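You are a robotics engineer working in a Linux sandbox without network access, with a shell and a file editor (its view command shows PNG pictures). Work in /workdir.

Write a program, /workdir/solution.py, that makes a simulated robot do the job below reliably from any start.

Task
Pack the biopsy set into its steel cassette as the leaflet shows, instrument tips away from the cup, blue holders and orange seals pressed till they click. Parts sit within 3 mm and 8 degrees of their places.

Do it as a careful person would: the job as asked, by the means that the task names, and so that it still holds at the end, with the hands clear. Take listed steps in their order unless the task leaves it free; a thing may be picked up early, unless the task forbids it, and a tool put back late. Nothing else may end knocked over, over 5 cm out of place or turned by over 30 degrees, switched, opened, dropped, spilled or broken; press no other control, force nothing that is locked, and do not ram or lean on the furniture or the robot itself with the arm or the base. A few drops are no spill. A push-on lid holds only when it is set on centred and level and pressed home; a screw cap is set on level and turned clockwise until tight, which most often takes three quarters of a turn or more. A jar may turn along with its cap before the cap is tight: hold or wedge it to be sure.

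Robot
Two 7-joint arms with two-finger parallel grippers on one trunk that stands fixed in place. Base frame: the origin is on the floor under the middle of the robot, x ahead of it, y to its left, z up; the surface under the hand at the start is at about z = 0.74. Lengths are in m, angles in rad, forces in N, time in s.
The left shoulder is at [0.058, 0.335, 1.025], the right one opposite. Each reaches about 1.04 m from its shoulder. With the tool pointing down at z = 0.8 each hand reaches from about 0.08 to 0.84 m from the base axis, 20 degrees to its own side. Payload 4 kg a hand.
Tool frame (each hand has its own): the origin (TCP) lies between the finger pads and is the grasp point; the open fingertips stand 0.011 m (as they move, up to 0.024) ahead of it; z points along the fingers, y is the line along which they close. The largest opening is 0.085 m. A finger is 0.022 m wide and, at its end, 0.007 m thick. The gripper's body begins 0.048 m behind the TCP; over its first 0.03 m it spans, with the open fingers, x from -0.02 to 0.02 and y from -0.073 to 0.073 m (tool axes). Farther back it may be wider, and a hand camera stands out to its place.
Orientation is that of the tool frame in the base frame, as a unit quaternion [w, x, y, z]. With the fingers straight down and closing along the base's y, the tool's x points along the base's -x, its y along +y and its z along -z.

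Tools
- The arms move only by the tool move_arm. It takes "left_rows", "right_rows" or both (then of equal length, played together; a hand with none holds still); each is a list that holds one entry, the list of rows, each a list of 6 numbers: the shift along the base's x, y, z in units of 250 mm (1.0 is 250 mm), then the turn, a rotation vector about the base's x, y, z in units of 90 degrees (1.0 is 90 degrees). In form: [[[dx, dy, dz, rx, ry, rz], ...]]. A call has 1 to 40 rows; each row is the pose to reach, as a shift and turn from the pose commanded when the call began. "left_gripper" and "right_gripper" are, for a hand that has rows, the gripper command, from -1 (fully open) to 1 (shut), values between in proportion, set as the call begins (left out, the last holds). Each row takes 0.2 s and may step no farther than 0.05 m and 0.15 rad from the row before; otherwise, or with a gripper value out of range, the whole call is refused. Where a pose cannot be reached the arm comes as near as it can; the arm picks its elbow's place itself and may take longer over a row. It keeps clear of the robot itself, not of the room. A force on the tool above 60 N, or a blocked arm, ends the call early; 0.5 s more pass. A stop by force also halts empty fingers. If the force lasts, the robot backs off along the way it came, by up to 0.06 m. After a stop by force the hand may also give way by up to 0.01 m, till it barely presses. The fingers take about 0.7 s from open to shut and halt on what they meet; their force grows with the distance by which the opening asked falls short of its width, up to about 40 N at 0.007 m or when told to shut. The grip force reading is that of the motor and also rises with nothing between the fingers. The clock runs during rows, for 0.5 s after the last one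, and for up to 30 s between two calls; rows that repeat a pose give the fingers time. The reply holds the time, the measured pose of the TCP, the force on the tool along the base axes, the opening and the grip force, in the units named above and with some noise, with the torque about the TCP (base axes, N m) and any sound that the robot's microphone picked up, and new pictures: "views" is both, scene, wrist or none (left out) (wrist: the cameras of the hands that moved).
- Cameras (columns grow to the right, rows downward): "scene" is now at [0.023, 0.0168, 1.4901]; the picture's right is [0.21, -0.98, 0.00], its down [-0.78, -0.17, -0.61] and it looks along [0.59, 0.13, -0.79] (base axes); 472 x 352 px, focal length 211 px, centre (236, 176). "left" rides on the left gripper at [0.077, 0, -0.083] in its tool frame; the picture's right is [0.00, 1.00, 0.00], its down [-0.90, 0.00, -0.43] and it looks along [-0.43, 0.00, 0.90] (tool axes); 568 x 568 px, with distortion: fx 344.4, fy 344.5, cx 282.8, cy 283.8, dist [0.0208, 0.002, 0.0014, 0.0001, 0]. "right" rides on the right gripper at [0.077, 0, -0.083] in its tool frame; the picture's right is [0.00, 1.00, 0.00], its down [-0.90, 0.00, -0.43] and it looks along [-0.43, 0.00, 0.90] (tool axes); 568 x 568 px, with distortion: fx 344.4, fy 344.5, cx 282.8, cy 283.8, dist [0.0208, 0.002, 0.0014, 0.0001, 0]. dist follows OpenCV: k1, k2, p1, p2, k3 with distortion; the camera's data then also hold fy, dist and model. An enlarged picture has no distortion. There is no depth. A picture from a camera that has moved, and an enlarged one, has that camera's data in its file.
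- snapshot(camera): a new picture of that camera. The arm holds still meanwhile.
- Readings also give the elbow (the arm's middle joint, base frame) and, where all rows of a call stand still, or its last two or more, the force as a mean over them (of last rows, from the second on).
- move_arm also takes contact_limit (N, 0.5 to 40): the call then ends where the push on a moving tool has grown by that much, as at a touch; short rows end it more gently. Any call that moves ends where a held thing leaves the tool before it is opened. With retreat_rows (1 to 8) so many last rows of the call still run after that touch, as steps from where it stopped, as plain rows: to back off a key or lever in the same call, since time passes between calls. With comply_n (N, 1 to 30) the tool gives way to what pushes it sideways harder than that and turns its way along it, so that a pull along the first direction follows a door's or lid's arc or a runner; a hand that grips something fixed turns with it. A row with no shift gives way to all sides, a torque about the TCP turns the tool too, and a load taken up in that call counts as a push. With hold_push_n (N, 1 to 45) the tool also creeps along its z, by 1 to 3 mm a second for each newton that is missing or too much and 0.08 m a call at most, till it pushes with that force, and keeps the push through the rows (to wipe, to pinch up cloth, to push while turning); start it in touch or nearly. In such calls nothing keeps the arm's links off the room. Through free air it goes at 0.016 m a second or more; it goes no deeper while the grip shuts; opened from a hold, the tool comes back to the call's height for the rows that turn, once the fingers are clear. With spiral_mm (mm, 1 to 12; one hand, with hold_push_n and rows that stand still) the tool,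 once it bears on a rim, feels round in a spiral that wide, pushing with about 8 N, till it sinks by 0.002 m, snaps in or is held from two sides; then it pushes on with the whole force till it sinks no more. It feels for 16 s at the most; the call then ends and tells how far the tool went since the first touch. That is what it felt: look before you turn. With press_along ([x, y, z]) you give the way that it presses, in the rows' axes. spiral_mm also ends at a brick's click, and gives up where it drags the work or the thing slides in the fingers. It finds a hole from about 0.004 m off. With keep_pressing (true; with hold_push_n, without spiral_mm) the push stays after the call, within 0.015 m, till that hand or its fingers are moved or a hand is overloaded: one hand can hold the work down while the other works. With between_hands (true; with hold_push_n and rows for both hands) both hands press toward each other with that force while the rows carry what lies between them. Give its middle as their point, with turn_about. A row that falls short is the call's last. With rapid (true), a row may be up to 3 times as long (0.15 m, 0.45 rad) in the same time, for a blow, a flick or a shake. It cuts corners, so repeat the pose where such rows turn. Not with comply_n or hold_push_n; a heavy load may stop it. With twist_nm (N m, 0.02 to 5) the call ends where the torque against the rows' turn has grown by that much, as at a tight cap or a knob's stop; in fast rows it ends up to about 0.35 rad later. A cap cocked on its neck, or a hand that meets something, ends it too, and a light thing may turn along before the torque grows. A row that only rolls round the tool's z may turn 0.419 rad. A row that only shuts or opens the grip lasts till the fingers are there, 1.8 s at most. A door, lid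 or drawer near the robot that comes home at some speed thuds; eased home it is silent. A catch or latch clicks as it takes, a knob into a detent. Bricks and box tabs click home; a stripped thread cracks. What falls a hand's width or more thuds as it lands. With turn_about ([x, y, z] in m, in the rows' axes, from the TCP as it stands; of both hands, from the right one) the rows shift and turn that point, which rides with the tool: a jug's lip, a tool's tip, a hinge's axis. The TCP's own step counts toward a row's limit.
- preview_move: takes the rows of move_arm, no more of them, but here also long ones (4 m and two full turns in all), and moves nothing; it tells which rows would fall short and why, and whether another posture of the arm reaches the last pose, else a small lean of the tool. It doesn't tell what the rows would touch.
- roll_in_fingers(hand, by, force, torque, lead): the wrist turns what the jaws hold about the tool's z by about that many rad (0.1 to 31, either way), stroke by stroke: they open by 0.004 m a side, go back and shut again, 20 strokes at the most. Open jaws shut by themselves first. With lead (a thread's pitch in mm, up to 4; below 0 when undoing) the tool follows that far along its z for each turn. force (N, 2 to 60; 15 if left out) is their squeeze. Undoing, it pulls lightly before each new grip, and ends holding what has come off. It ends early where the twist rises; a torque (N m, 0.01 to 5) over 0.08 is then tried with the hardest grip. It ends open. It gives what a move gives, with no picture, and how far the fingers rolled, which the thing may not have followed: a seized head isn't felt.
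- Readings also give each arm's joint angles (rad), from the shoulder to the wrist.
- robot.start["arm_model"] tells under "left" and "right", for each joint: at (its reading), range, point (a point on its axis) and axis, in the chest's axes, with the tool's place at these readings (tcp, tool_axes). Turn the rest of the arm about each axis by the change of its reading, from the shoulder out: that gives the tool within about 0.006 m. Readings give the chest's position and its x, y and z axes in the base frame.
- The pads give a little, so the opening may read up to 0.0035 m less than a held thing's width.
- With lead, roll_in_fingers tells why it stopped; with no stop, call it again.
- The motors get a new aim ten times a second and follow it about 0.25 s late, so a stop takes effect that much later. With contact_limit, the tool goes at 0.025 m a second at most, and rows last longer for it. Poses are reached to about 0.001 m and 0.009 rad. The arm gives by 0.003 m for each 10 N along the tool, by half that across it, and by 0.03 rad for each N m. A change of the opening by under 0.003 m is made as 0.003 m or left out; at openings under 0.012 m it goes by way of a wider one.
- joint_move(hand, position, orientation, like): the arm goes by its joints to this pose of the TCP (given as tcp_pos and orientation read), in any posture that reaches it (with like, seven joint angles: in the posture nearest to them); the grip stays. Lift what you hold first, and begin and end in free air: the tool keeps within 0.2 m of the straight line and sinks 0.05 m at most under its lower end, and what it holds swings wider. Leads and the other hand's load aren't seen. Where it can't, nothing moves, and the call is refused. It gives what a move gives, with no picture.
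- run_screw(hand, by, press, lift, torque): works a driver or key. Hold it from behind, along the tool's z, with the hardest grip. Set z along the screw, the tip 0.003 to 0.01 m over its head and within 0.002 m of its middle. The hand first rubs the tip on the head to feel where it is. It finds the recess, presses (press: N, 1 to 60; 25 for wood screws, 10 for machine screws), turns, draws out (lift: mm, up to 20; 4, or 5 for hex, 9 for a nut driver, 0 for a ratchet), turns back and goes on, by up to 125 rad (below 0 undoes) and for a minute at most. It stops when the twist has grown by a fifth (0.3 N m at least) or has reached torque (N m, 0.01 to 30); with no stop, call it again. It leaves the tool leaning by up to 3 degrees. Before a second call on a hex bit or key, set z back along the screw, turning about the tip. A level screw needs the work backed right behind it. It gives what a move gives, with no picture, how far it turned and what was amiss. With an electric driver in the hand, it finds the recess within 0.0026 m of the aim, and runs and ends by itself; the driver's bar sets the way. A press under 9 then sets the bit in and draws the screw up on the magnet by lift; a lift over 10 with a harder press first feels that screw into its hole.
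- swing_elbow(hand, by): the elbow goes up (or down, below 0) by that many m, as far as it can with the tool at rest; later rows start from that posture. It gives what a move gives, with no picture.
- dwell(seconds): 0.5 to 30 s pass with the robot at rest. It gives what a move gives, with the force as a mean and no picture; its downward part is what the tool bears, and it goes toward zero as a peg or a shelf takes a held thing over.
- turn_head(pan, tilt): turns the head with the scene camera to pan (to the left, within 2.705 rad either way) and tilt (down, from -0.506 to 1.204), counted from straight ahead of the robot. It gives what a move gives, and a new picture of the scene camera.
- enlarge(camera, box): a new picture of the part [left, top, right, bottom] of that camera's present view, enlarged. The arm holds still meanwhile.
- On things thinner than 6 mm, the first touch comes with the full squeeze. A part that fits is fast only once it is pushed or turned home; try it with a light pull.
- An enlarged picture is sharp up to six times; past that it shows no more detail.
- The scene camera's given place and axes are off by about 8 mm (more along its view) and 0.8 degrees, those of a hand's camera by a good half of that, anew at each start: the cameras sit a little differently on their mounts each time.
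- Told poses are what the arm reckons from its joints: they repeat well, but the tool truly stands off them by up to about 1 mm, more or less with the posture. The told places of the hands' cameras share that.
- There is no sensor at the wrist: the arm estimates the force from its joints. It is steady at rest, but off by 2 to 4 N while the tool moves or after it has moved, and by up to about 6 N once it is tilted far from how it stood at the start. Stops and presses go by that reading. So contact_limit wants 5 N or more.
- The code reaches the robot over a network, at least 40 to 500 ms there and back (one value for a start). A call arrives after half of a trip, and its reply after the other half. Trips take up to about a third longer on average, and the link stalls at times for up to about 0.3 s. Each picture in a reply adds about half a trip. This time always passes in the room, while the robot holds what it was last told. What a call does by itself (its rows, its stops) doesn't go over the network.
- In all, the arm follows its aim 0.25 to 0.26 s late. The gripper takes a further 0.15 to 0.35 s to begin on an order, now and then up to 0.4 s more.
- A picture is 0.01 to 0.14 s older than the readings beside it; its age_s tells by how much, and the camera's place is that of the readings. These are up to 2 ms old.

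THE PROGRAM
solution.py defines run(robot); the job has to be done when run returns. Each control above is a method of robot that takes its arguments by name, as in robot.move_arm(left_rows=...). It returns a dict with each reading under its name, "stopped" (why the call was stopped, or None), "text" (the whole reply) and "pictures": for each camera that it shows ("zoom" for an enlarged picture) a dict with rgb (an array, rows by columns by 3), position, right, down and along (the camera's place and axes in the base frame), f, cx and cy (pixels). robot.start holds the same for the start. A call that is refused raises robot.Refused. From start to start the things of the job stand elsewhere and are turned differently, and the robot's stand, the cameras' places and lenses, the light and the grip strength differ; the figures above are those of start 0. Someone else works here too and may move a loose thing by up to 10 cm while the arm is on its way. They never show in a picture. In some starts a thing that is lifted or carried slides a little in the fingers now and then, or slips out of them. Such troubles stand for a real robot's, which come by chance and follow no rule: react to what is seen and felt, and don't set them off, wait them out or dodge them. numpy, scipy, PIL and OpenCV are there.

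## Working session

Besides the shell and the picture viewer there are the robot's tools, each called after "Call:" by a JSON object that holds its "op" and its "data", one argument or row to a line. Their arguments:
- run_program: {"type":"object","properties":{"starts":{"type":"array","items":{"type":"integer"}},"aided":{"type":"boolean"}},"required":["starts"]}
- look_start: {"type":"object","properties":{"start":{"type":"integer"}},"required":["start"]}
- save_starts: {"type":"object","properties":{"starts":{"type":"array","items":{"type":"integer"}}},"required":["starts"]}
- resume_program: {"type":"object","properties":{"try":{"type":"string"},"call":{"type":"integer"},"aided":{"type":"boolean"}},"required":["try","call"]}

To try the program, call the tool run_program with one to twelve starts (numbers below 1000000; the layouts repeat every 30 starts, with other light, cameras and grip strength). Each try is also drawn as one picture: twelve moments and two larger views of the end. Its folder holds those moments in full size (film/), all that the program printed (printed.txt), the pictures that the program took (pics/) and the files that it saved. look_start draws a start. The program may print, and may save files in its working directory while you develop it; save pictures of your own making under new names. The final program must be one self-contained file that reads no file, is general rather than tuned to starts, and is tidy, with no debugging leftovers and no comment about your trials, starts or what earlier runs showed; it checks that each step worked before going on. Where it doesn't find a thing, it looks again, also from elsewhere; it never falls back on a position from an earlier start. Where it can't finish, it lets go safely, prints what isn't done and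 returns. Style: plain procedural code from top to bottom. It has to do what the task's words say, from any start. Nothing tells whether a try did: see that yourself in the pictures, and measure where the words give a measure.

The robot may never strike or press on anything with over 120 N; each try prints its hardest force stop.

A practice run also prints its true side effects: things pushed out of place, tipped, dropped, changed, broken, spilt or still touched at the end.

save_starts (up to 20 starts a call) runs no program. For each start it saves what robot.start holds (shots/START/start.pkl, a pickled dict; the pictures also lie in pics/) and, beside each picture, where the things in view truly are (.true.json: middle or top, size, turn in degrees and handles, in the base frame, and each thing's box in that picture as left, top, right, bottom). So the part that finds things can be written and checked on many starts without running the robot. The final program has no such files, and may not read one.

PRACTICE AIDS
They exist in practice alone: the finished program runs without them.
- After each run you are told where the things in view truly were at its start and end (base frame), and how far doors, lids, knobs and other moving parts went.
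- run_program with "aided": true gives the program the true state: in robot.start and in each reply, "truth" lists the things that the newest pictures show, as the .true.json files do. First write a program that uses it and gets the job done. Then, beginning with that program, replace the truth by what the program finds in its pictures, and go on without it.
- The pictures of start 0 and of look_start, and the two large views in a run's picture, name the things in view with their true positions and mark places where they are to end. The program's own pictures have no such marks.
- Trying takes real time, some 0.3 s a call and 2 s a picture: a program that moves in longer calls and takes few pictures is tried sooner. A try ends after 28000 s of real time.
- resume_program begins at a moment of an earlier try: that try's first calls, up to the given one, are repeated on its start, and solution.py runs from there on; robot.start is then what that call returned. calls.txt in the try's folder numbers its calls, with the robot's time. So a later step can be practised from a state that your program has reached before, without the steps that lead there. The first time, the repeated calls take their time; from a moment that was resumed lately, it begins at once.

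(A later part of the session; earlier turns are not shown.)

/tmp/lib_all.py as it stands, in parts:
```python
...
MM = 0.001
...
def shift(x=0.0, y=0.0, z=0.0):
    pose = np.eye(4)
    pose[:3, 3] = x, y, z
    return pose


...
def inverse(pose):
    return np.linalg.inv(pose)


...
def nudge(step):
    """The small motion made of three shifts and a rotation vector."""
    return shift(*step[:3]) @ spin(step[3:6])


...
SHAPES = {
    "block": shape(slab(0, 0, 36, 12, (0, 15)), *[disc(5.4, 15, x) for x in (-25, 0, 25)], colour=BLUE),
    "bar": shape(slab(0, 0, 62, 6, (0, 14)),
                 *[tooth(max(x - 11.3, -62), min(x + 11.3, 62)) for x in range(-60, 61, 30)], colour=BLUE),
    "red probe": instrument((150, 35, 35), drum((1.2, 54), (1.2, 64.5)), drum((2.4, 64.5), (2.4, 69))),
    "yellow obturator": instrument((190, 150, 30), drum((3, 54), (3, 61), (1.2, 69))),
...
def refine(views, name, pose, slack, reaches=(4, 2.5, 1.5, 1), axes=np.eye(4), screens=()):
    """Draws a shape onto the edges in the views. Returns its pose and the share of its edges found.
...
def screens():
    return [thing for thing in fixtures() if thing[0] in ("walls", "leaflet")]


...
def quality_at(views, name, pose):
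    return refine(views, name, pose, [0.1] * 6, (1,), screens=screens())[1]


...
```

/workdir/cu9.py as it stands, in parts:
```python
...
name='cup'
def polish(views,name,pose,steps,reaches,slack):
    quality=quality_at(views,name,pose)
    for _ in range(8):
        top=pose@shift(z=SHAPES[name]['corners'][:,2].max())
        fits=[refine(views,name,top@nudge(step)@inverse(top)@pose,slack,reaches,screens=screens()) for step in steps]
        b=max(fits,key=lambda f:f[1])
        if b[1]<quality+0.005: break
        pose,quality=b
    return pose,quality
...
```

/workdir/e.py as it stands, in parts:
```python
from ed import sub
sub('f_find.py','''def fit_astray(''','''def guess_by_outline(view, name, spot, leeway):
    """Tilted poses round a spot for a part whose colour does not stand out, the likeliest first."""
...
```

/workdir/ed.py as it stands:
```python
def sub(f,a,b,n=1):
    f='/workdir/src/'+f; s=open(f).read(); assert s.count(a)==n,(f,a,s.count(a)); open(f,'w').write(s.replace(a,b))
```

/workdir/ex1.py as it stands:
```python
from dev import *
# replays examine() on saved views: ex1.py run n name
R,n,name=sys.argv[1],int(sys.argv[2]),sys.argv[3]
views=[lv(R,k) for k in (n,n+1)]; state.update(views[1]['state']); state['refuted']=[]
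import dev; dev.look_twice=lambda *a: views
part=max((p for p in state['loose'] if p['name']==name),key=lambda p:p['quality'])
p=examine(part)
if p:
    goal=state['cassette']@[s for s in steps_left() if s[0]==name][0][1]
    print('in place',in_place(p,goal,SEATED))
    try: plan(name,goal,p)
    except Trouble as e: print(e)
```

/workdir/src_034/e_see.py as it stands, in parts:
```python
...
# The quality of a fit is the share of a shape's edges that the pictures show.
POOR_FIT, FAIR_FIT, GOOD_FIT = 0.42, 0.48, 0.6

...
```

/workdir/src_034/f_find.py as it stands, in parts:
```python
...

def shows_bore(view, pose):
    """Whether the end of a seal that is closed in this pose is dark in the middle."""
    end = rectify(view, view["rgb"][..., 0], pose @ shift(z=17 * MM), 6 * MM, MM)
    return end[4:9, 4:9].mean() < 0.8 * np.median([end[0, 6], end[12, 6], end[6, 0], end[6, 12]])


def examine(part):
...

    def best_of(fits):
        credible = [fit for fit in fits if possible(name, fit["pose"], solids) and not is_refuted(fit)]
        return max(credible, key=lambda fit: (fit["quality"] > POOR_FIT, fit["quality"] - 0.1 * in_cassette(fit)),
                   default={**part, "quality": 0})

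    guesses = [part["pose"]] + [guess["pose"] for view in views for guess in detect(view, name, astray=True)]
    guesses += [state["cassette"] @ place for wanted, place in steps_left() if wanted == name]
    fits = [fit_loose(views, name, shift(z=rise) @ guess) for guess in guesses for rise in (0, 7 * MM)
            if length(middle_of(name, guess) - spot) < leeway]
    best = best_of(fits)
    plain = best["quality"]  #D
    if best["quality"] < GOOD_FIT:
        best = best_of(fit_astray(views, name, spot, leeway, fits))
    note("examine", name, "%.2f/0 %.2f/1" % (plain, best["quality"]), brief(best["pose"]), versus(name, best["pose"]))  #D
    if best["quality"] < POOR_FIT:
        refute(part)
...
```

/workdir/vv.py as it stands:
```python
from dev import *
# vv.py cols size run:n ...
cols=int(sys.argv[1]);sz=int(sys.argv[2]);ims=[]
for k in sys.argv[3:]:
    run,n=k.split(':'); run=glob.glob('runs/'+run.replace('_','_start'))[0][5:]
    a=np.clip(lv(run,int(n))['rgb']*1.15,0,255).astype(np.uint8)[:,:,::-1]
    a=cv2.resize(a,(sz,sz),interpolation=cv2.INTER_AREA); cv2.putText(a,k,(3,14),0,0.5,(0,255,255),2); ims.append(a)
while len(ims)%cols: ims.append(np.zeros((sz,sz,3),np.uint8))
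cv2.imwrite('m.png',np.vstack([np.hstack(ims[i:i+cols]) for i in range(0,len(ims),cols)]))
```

```bash
cd /workdir && for i in $(seq 56); do [ -f /tmp/bash_jobs.1000/fa89683b81ac/rc ] && break; sleep 10; done; wc -l /tmp/reg_a.txt /tmp/reg_b.txt; cat /tmp/bash_jobs.1000/fa89683b81ac/stderr | tail
```

```text
  473 /tmp/reg_a.txt
  473 /tmp/reg_b.txt
  946 total
```

```bash
cd /workdir && cat > regcmp.py <<'E'
import re,ast,sys,numpy as np
def p(l):
    m=re.search(r'\[.*?\]',l); t=re.search(r'tilt (\d+) \(est ([\d.]+)',l)
    return (np.linalg.norm(ast.literal_eval(m.group(0))),float(t.group(1)),float(t.group(2))) if m else None
E=[]
for a,b in zip(open('/tmp/reg_%s.txt'%sys.argv[1]),open('/tmp/reg_%s.txt'%sys.argv[2])):
    x,y=p(a),p(b)
    if x and y:
        E.append((x[0],y[0]))
        if abs(x[0]-y[0])>0.5 or abs(x[2]-y[2])>2: print(a.split(' near')[0],a.split('[')[0].split()[-1],'%.1f -> %.1f'%(x[0],y[0]),'tilt %d: %.0f -> %.0f'%(x[1],x[2],y[2]))
    elif a!=b: print(a,b)
E=np.array(E); E=E[E.max(1)<20]; print(len(E),E.mean(0),(E>2.5).sum(0))
E
python3 regcmp.py a b
```

```text
032_start162 81 red probe 0.61 4.3 -> 1.5 tilt 104: 90 -> 96
032_start163 92 black bush 0.60 6.7 -> 1.1 tilt 9: 3 -> 8
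032_start164 83 red probe 0.61 1.1 -> 1.1 tilt 112: 95 -> 98
033_start168 131 cup 0.52 4.1 -> 1.5 tilt 18: 18 -> 16
030_start138 132 cup 0.57 2.6 -> 0.9 tilt 18: 8 -> 16
030_start138 169 cup 0.56 2.8 -> 0.5 tilt 17: 15 -> 16
030_start154 91 red probe 0.61 3.8 -> 1.8 tilt 120: 90 -> 97
026_start108 103 pink bush 0.60 0.8 -> 1.2 tilt 90: 86 -> 83
026_start108 123 cup 0.53 1.7 -> 0.9 tilt 18: 15 -> 16
429 [1.0879156  1.04921698] [13  7]
```

```bash
cd /workdir && grep "378 115" /tmp/reg_a.txt /tmp/reg_b.txt; python3 - <<'E'
import re,ast,numpy as np
for l in open('/tmp/reg_b.txt'):
    m=re.search(r'\[.*?\]',l)
    if (m and np.linalg.norm(ast.literal_eval(m.group(0)))>2.5) or 'PHANTOM' in l: print(l.strip())
E
python3 ex1.py 043_start378 115 cup
```

```text
/tmp/reg_a.txt:043_start378 115 cup near   3/ 25 0.47  [-3.8, -3.1, 7.7] yaw 73.0 tilt 18 (est 8.0)
/tmp/reg_b.txt:043_start378 115 cup near   3/ 25 0.47  [-3.8, -3.1, 7.7] yaw 73.0 tilt 18 (est 8.0)
032_start160 48 purple gauge near  93/100 0.62  [-2.3, 1.3, 1.2] yaw -136.0 tilt 112 (est 90.0)
032_start160 50 purple gauge near   9/ 25 0.56  [-2.1, 0.6, 1.3] yaw -136.0 tilt 112 (est 90.0)
032_start160 69 yellow obturator near  10/ 25 0.72  [-2.4, 0.7, 1.7] yaw -180.0 tilt 15 (est 90.1)
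032_start160 76 red probe near   9/ 25 0.61  [-2.4, 0.6, 1.6] yaw 180.0 tilt 15 (est 91.1)
032_start160 79 red probe near  27/100 0.63  [-1.8, 0.7, 2.5] yaw -180.0 tilt 105 (est 89.8)
032_start163 117 cup near  47/100 0.47  [54.6, 27.8, -33.4] yaw -10.0 tilt 48 (est 32.7)
032_start163 154 cup near  70/ 25 0.43  [53.8, 27.0, -33.8] yaw -10.0 tilt 48 (est 30.3)
032_start163 191 cup near  69/ 25 0.47  [53.5, 27.2, -32.8] yaw -10.0 tilt 48 (est 29.7)
043_start378 115 cup near   3/ 25 0.47  [-3.8, -3.1, 7.7] yaw 73.0 tilt 18 (est 8.0)
043_start305 34 bar near  17/100 0.64  [-0.1, -0.2, -3.1] yaw 36.0 tilt 0 (est 179.2)
examine cup 0.47/0 0.47/1 [499.5, -167.6, 751.9] [-5.9, -5.4, -1.3] TRUE est-true [-3.8, -3.1, 7.7] yaw 73.0 tilt 18 (est 8.0)
settled [499.5, -167.6, 751.9] [-5.9, -5.4, -1.3] TRUE est-true [-3.8, -3.1, 7.7] yaw 73.0 tilt 18 (est 8.0)
stock cup 2.00 [498, -166, 766]; seal 0.95 [499, 65, 749]; seal 0.87 [785, -308, 749]; lid 0.81 [602, 49, 767]
in place False
plan cup 0.47 3 | take right g14 0.2 [498, -173, 787, 13, -15, 104] | seat right g14 0.3 [797, -27, 787, 3, -24, 15]
```

```bash
cd /workdir && python3 - <<'E'
s=open('cu9.py').read()
a=s.index('def polish'); b=s.index('def job')
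s=s[:a]+'''def polish(views,name,pose,seed,n,sig,reaches):
    best=pose,quality_at(views,name,pose)
    top=shift(z=SHAPES[name]['corners'][:,2].max())
    for step in np.random.default_rng(seed).normal(0,sig,(n,6)):
        fit=refine(views,name,best[0]@top@nudge(step)@inverse(top),(8,8,8,15,15,5),reaches,screens=screens())
        if fit[1]>best[1]+0.005: best=fit
    return best
S=[2*MM,2*MM,4*MM,.15,.15,0]
V=[(0,100,S,(2.5,1.5,1)),(1,100,S,(2.5,1.5,1)),(2,100,S,(2.5,1.5,1)),(3,60,S,(2.5,1.5,1)),(4,60,S,(4,2.5,1.5,1))]
'''+s[b:]
open('cu10.py','w').write(s)
E
time python3 cu10.py; grep -A22 "photo 34" runs/043_start305/log.txt | grep -E "examine|settled|plan|in hand|CHECK|INSERTED|TROUBLE|hop|last look" | cut -c1-260; python3 vv.py 2 600 043_305:34 043_305:35
```

```text
022_start12   0.40  4.7mm 10d | 0.65  2.2mm  1d | 0.64  2.1mm  0d | 0.60  1.5mm  1d | 0.60  1.5mm  1d | 0.65  2.2mm  1d
022_start12   0.47  2.7mm  6d | 0.64  2.2mm  1d | 0.65  2.2mm  1d | 0.60  1.7mm  4d | 0.60  1.8mm  2d | 0.65  2.1mm  1d
022_start18   0.39  1.1mm 11d | 0.68  0.4mm  1d | 0.68  0.4mm  1d | 0.68  0.4mm  1d | 0.68  0.4mm  1d | 0.69  0.4mm  1d
022_start18   0.53  3.0mm 11d | 0.68  0.4mm  1d | 0.68  0.4mm  1d | 0.68  0.4mm  1d | 0.68  0.4mm  1d | 0.69  0.4mm  1d
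023_start42   0.67  1.0mm  2d | 0.77  0.6mm  1d | 0.76  0.6mm  1d | 0.76  0.6mm  1d | 0.74  0.8mm  0d | 0.77  0.6mm  1d
023_start42   0.67  1.0mm  2d | 0.77  0.6mm  1d | 0.76  0.6mm  1d | 0.76  0.6mm  1d | 0.74  0.8mm  0d | 0.77  0.6mm  1d
023_start48   0.46  1.8mm  9d | 0.71  1.5mm  1d | 0.72  1.6mm  1d | 0.72  1.4mm  1d | 0.70  1.7mm  1d | 0.72  1.3mm  1d
023_start48   0.56  1.5mm  9d | 0.73  1.3mm  1d | 0.72  1.6mm  1d | 0.72  1.3mm  1d | 0.72  1.3mm  1d | 0.72  1.3mm  1d
024_start72   0.51  3.0mm  6d | 0.72  0.4mm  0d | 0.71  0.5mm  1d | 0.72  0.6mm  1d | 0.66  0.7mm  1d | 0.72  0.4mm  0d
024_start72   0.65  0.3mm  0d | 0.72  0.3mm  0d | 0.72  0.3mm  0d | 0.72  0.3mm  0d | 0.72  0.3mm  0d | 0.72  0.3mm  0d
025_start76   0.37  5.0mm 18d | 0.66  1.2mm  1d | 0.69  1.2mm  0d | 0.59  2.0mm  2d | 0.69  1.2mm  1d | 0.69  1.2mm  0d
025_start76   0.62  1.2mm  0d | 0.69  1.2mm  0d | 0.69  1.2mm  0d | 0.69  1.2mm  0d | 0.69  1.2mm  0d | 0.69  1.2mm  0d
025_start76   0.76  1.0mm  0d | 0.76  1.0mm  0d | 0.76  1.0mm  0d | 0.76  1.0mm  0d | 0.76  1.0mm  0d | 0.77  1.1mm  1d
025_start76   0.76  1.0mm  0d | 0.76  1.0mm  0d | 0.76  1.0mm  0d | 0.76  1.0mm  0d | 0.76  1.0mm  0d | 0.77  1.1mm  1d
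025_start78   0.48  2.5mm 10d | 0.70  1.2mm  1d | 0.70  1.1mm  1d | 0.71  1.2mm  1d | 0.70  1.1mm  1d | 0.71  1.0mm  1d
025_start78   0.63  1.3mm  1d | 0.71  1.3mm  1d | 0.71  1.3mm  1d | 0.71  1.3mm  1d | 0.71  1.3mm  1d | 0.71  1.3mm  1d
026_start102  0.49  3.4mm  7d | 0.68  0.8mm  1d | 0.68  0.8mm  1d | 0.69  0.8mm  0d | 0.62  0.5mm  1d | 0.69  0.9mm  0d
026_start102  0.61  0.8mm  0d | 0.69  1.0mm  0d | 0.69  0.9mm  0d | 0.69  0.9mm  0d | 0.68  0.8mm  0d | 0.69  0.9mm  0d
026_start108  0.44  4.3mm 19d | 0.71  0.3mm  1d | 0.70  0.3mm  1d | 0.57  4.0mm 14d | 0.68  0.4mm  0d | 0.71  0.3mm  1d
026_start108  0.53  1.1mm  4d | 0.70  0.3mm  1d | 0.71  0.3mm  1d | 0.67  0.4mm  1d | 0.66  0.7mm  1d | 0.70  0.7mm  2d
029_start138  0.41  2.7mm 18d | 0.74  0.6mm  1d | 0.75  0.6mm  1d | 0.61  3.1mm 11d | 0.74  0.6mm  2d | 0.75  0.6mm  1d
029_start138  0.66  0.6mm  1d | 0.75  0.6mm  1d | 0.75  0.6mm  1d | 0.75  0.6mm  1d | 0.75  0.6mm  1d | 0.75  0.6mm  1d
030_start138  0.57  4.2mm 14d | 0.74  0.5mm  2d | 0.75  0.5mm  2d | 0.59  3.7mm 12d | 0.72  0.5mm  1d | 0.75  0.5mm  2d
030_start138  0.57  4.2mm 14d | 0.74  0.5mm  2d | 0.75  0.5mm  2d | 0.59  3.7mm 12d | 0.72  0.5mm  1d | 0.75  0.5mm  2d
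030_start138  0.56  3.6mm 15d | 0.71  0.6mm  2d | 0.71  0.5mm  1d | 0.58  3.5mm 11d | 0.70  0.5mm  2d | 0.71  0.6mm  2d
030_start138  0.56  3.3mm 11d | 0.71  0.6mm  2d | 0.62  3.3mm 11d | 0.70  0.5mm  1d | 0.68  0.5mm  2d | 0.71  0.6mm  2d
032_start162  0.53  2.8mm  8d | 0.78  0.6mm  0d | 0.78  0.6mm  0d | 0.79  0.6mm  1d | 0.71  0.7mm  1d | 0.79  0.6mm  0d
032_start162  0.70  0.6mm  0d | 0.79  0.6mm  0d | 0.78  0.6mm  0d | 0.79  0.6mm  0d | 0.78  0.6mm  0d | 0.78  0.6mm  0d
033_start168  0.39  5.0mm 15d | 0.69  1.5mm  2d | 0.70  1.6mm  2d | 0.58  4.5mm 13d | 0.65  1.5mm  3d | 0.70  1.5mm  2d
033_start168  0.52  4.4mm 13d | 0.68  1.3mm  2d | 0.67  1.4mm  3d | 0.70  1.5mm  2d | 0.66  1.2mm  1d | 0.70  1.5mm  2d
043_start378  0.47  9.1mm 14d | 0.59  3.4mm  2d | 0.59  2.8mm  1d | 0.52  5.0mm 13d | 0.59  3.2mm  2d | 0.59  3.2mm  2d
043_start378  0.47  9.1mm 14d | 0.59  3.4mm  2d | 0.59  2.8mm  1d | 0.52  5.0mm 13d | 0.59  3.2mm  2d | 0.59  3.2mm  2d

 254.4    70 examine bar 0.64/0 0.64/1 [503.9, -7.3, 778.4] [-81.9, -160.0, -1.2] TRUE est-true [-0.1, -0.2, -3.1] yaw 36.0 tilt 0 (est 179.2)
 254.4    70 settled [503.9, -7.3, 778.4] [-81.9, -160.0, -1.2] TRUE est-true [-0.1, -0.2, -3.1] yaw 36.0 tilt 0 (est 179.2)
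 254.4    76 plan bar 11.20 509 | take left g93 0.0 [478, 29, 786, 1, 0, -54] | meeting left g93 0.0 [455, 5, 885, -45, 0, 0] | take right g104 0.0 [500, -21, 885, 45, 0, 0] | place right g104 0.9 [519, -260, 773, 0, 0, 90] | take right g60 0.9 [519, -305, 773
 274.6    76 last look bar 0.82 0.82 [-0.5, -0.1, 0.0] [0.0, -0.0, -0.3] TRUE est-true [-0.5, -0.3, -3.1] yaw 36.0 tilt 0 (est 179.2)
 290.0    77 in hand bar 0.82 [-0.2, -0.1, -1.3] [0.3, -0.1, 0.1] TRUE est-true [-0.1, -2.2, -2.0] yaw 90.0 tilt 45 (est 135.4)
real	3m5.729s
user	6m4.488s
sys	0m0.178s
```

View /workdir/m.png

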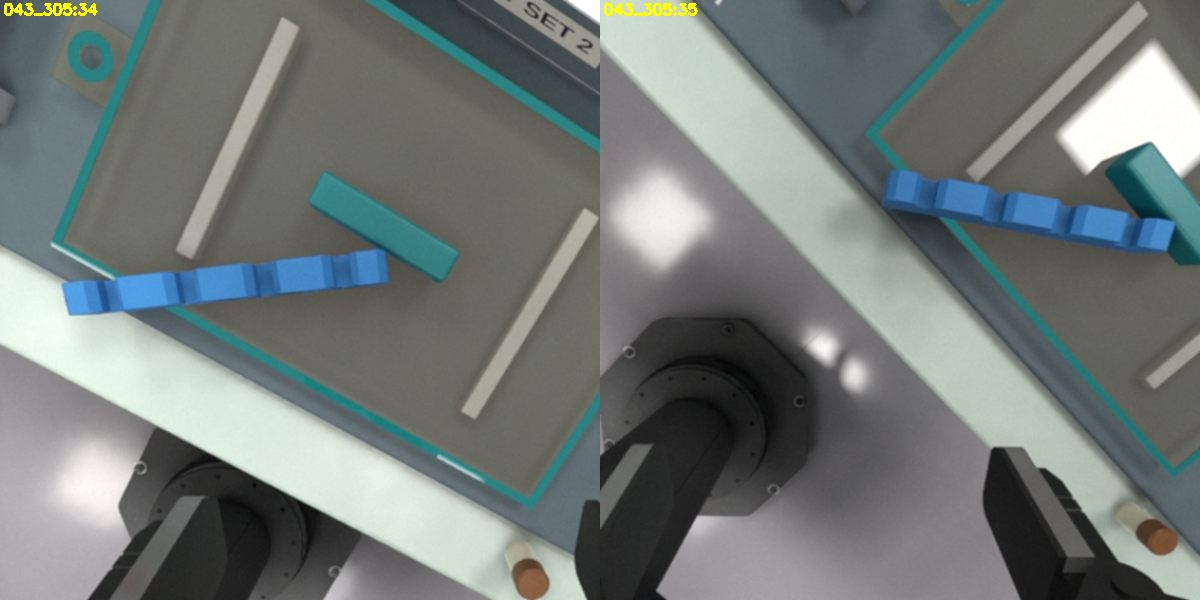

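```bash
cd /workdir && python3 - <<'E'
from ed import sub
s=open('src/f_find.py').read()
a=s.index('def polish'); b=s.index('def shows_bore')
s=s[:a]+'''def polish(views, name, pose):
    """Jogs a middling fit about and keeps what betters it: edges that run side by side are easily confused."""
    quality, top = quality_at(views, name, pose), shift(z=SHAPES[name]["corners"][:, 2].max())
    for step in np.random.default_rng(0).normal(0, [2 * MM, 2 * MM, 4 * MM, 0.15, 0.15, 0], (120, 6)):
        if quality > FINE_FIT:
            break
        fit = refine(views, name, pose @ top @ nudge(step) @ inverse(top), (8, 8, 8, 15, 15, 5), screens=screens())
        if fit[1] > quality + 0.005:
            pose, quality = fit
    return pose


'''+s[b:]
open('src/f_find.py','w').write(s)
sub('e_see.py','POOR_FIT, FAIR_FIT, GOOD_FIT = 0.42, 0.48, 0.6','POOR_FIT, FAIR_FIT, GOOD_FIT, FINE_FIT = 0.42, 0.48, 0.6, 0.72')
sub('f_find.py','''shift(z=rise) @ guess) for guess in guesses for rise in (0, 7 * MM)''','''shift(z=rise * MM) @ guess) for guess in guesses for rise in (0, 7, 13)''')
s=open('cu10.py').read()
s=s.replace(s[s.index('V=['):s.index('def job')],'R4=(4,2.5,1.5,1)\nV=[(0,120,S,R4),(1,120,S,R4),(2,120,S,R4)]\n')
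open('cu10.py','w').write(s)
E
python3 ex1.py 043_start305 34 bar | cut -c1-200; python3 ex1.py 043_start378 115 cup| cut -c1-200; python3 cu10.py | grep -E '\|.* ([3-9]|[0-9][0-9])d'
```

```text
examine bar 0.64/0 0.64/1 [503.9, -7.3, 778.4] [-81.9, -160.0, -1.2] TRUE est-true [-0.1, -0.2, -3.1] yaw 36.0 tilt 0 (est 179.2)
settled [503.8, -7.2, 778.3] [82.1, 160.1, 1.0] TRUE est-true [-0.1, -0.0, -3.2] yaw 36.0 tilt 0 (est 179.4)
stock bar 2.00 [504, -7, 771]; seal 0.91 [692, -438, 747]; bar 0.89 [631, 342, 745]; seal 0.88 [473, -356, 747]; white bush 0.82 [690, -337, 770]; yellow obturator 0.78 [559, 222, 766]; pink bush 0.72
in place False
plan bar 11.23 513 | take left g93 0.0 [477, 29, 786, 1, 0, -54] | meeting left g93 0.0 [455, 5, 885, -45, 0, 0] | take right g104 0.0 [500, -21, 885, 45, 0, 0] | place right g104 0.9 [519, -260, 773,
examine cup 0.47/0 0.47/1 [499.5, -167.6, 751.9] [-5.9, -5.4, -1.3] TRUE est-true [-3.8, -3.1, 7.7] yaw 73.0 tilt 18 (est 8.0)
settled [504.7, -163.0, 747.7] [1.2, -16.5, 0.4] TRUE est-true [-1.3, -0.3, 3.2] yaw 73.0 tilt 18 (est 16.6)
stock cup 2.00 [501, -163, 761]; seal 0.95 [499, 65, 749]; seal 0.87 [785, -308, 749]; lid 0.81 [602, 49, 767]
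in place False
plan cup 0.70 3 | take right g14 0.5 [501, -170, 783, 10, -21, 137] | seat right g14 0.3 [797, -27, 787, 3, -24, 15]
026_start108  0.44  4.3mm 19d | 0.70  0.3mm  1d | 0.56  4.6mm 18d | 0.70  0.3mm  1d
```

```bash
cd /workdir && ls && wc -l src/*.py && cat build.sh && ls runs | tail -30
```

```text
__pycache__
ask1.py
ast1.py
audit.py
ax1.py
ax2.py
ax3.py
ax4.py
bu1.py
bu2.py
bu3.py
bu4.py
bu5.py
bu6.py
build.sh
cal1.py
cal2.py
cal3.py
cal4.py
cal5.py
cam1.py
cam2.py
cas6.pkl
cb1.py
cb2.py
chk1.py
chk2.py
cq.py
cu10.py
cu7.py
cu8.py
cu9.py
cup1.py
cup2.py
cup3.py
cup4.py
cup5.py
d1.py
d2.py
d3.py
det1.py
dev.py
e.py
ed.py
emp.py
er1.py
ev.sh
ex1.py
ex2.py
ex3.py
final_candidate.py
fit1.py
fix10.py
fl1.py
gr1.py
gr2.py
h1.py
h2.py
h3.py
h4.py
hs.py
ih.py
ih1.py
ih2.py
inj.py
leaf1.py
leaf2.py
leaf3.py
lf1.py
lf2.py
lf3.py
lf4.py
lg.sh
lib0.py
lk1.py
ls1.py
m.png
m1.png
m2.png
mc.py
meas1.py
meas2.py
meas3.py
meas4.py
meas5.py
mkresume.py
mont.py
mv.py
off.py
ov.py
ov2.py
ov3.py
ph1.py
pics
pl4.py
pl5.py
plan1.py
plan2.py
plan3.py
qd.py
rank.py
reg.py
reg2.py
regcmp.py
runs
rv.py
sc1.py
set1.py
shots
sl1.py
sl2.py
sl3.py
sl4.py
slide1.py
sm.py
solution.py
src
src_022
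src_023
src_024
src_025
src_026
src_027
src_029
src_033
src_034
st1.py
st2.py
start0
stk.py
tab.py
tab2.py
tb.sh
tr.py
tune.py
tune2.py
us1.py
vm.py
vv.py
wb.py
wr.py
   105 src/a_base.py
   143 src/b_shapes.py
   264 src/c_arm.py
   219 src/d_cam.py
   310 src/e_see.py
   189 src/f_find.py
   193 src/g_plan.py
   137 src/h_hand.py
   214 src/i_pack.py
    86 src/t_axial.py
    36 src/t_capture.py
    84 src/t_drop.py
    72 src/t_resume.py
    64 src/z_run.py
  2116 total
#!/bin/bash
cd /workdir
if [ "$1" = "-f" ]; then cat src/[a-s]_*.py src/z_run.py | grep -v '#D$' > solution.py
else cat src/[a-s]_*.py src/${1:-z_run.py} > solution.py; fi
python3 -m py_compile solution.py && wc -l solution.py
032_start161
032_start162
032_start163
032_start164
032_start165
032_start166
033_start167
033_start168
033_start169
033_start180
033_start181
033_start182
033_start183
033_start184
033_start185
033_start186
033_start187
033_start188
043_start180
043_start186
043_start229
043_start283
043_start305
043_start306
043_start319
043_start362
043_start368
043_start378
043_start457
043_start466
```

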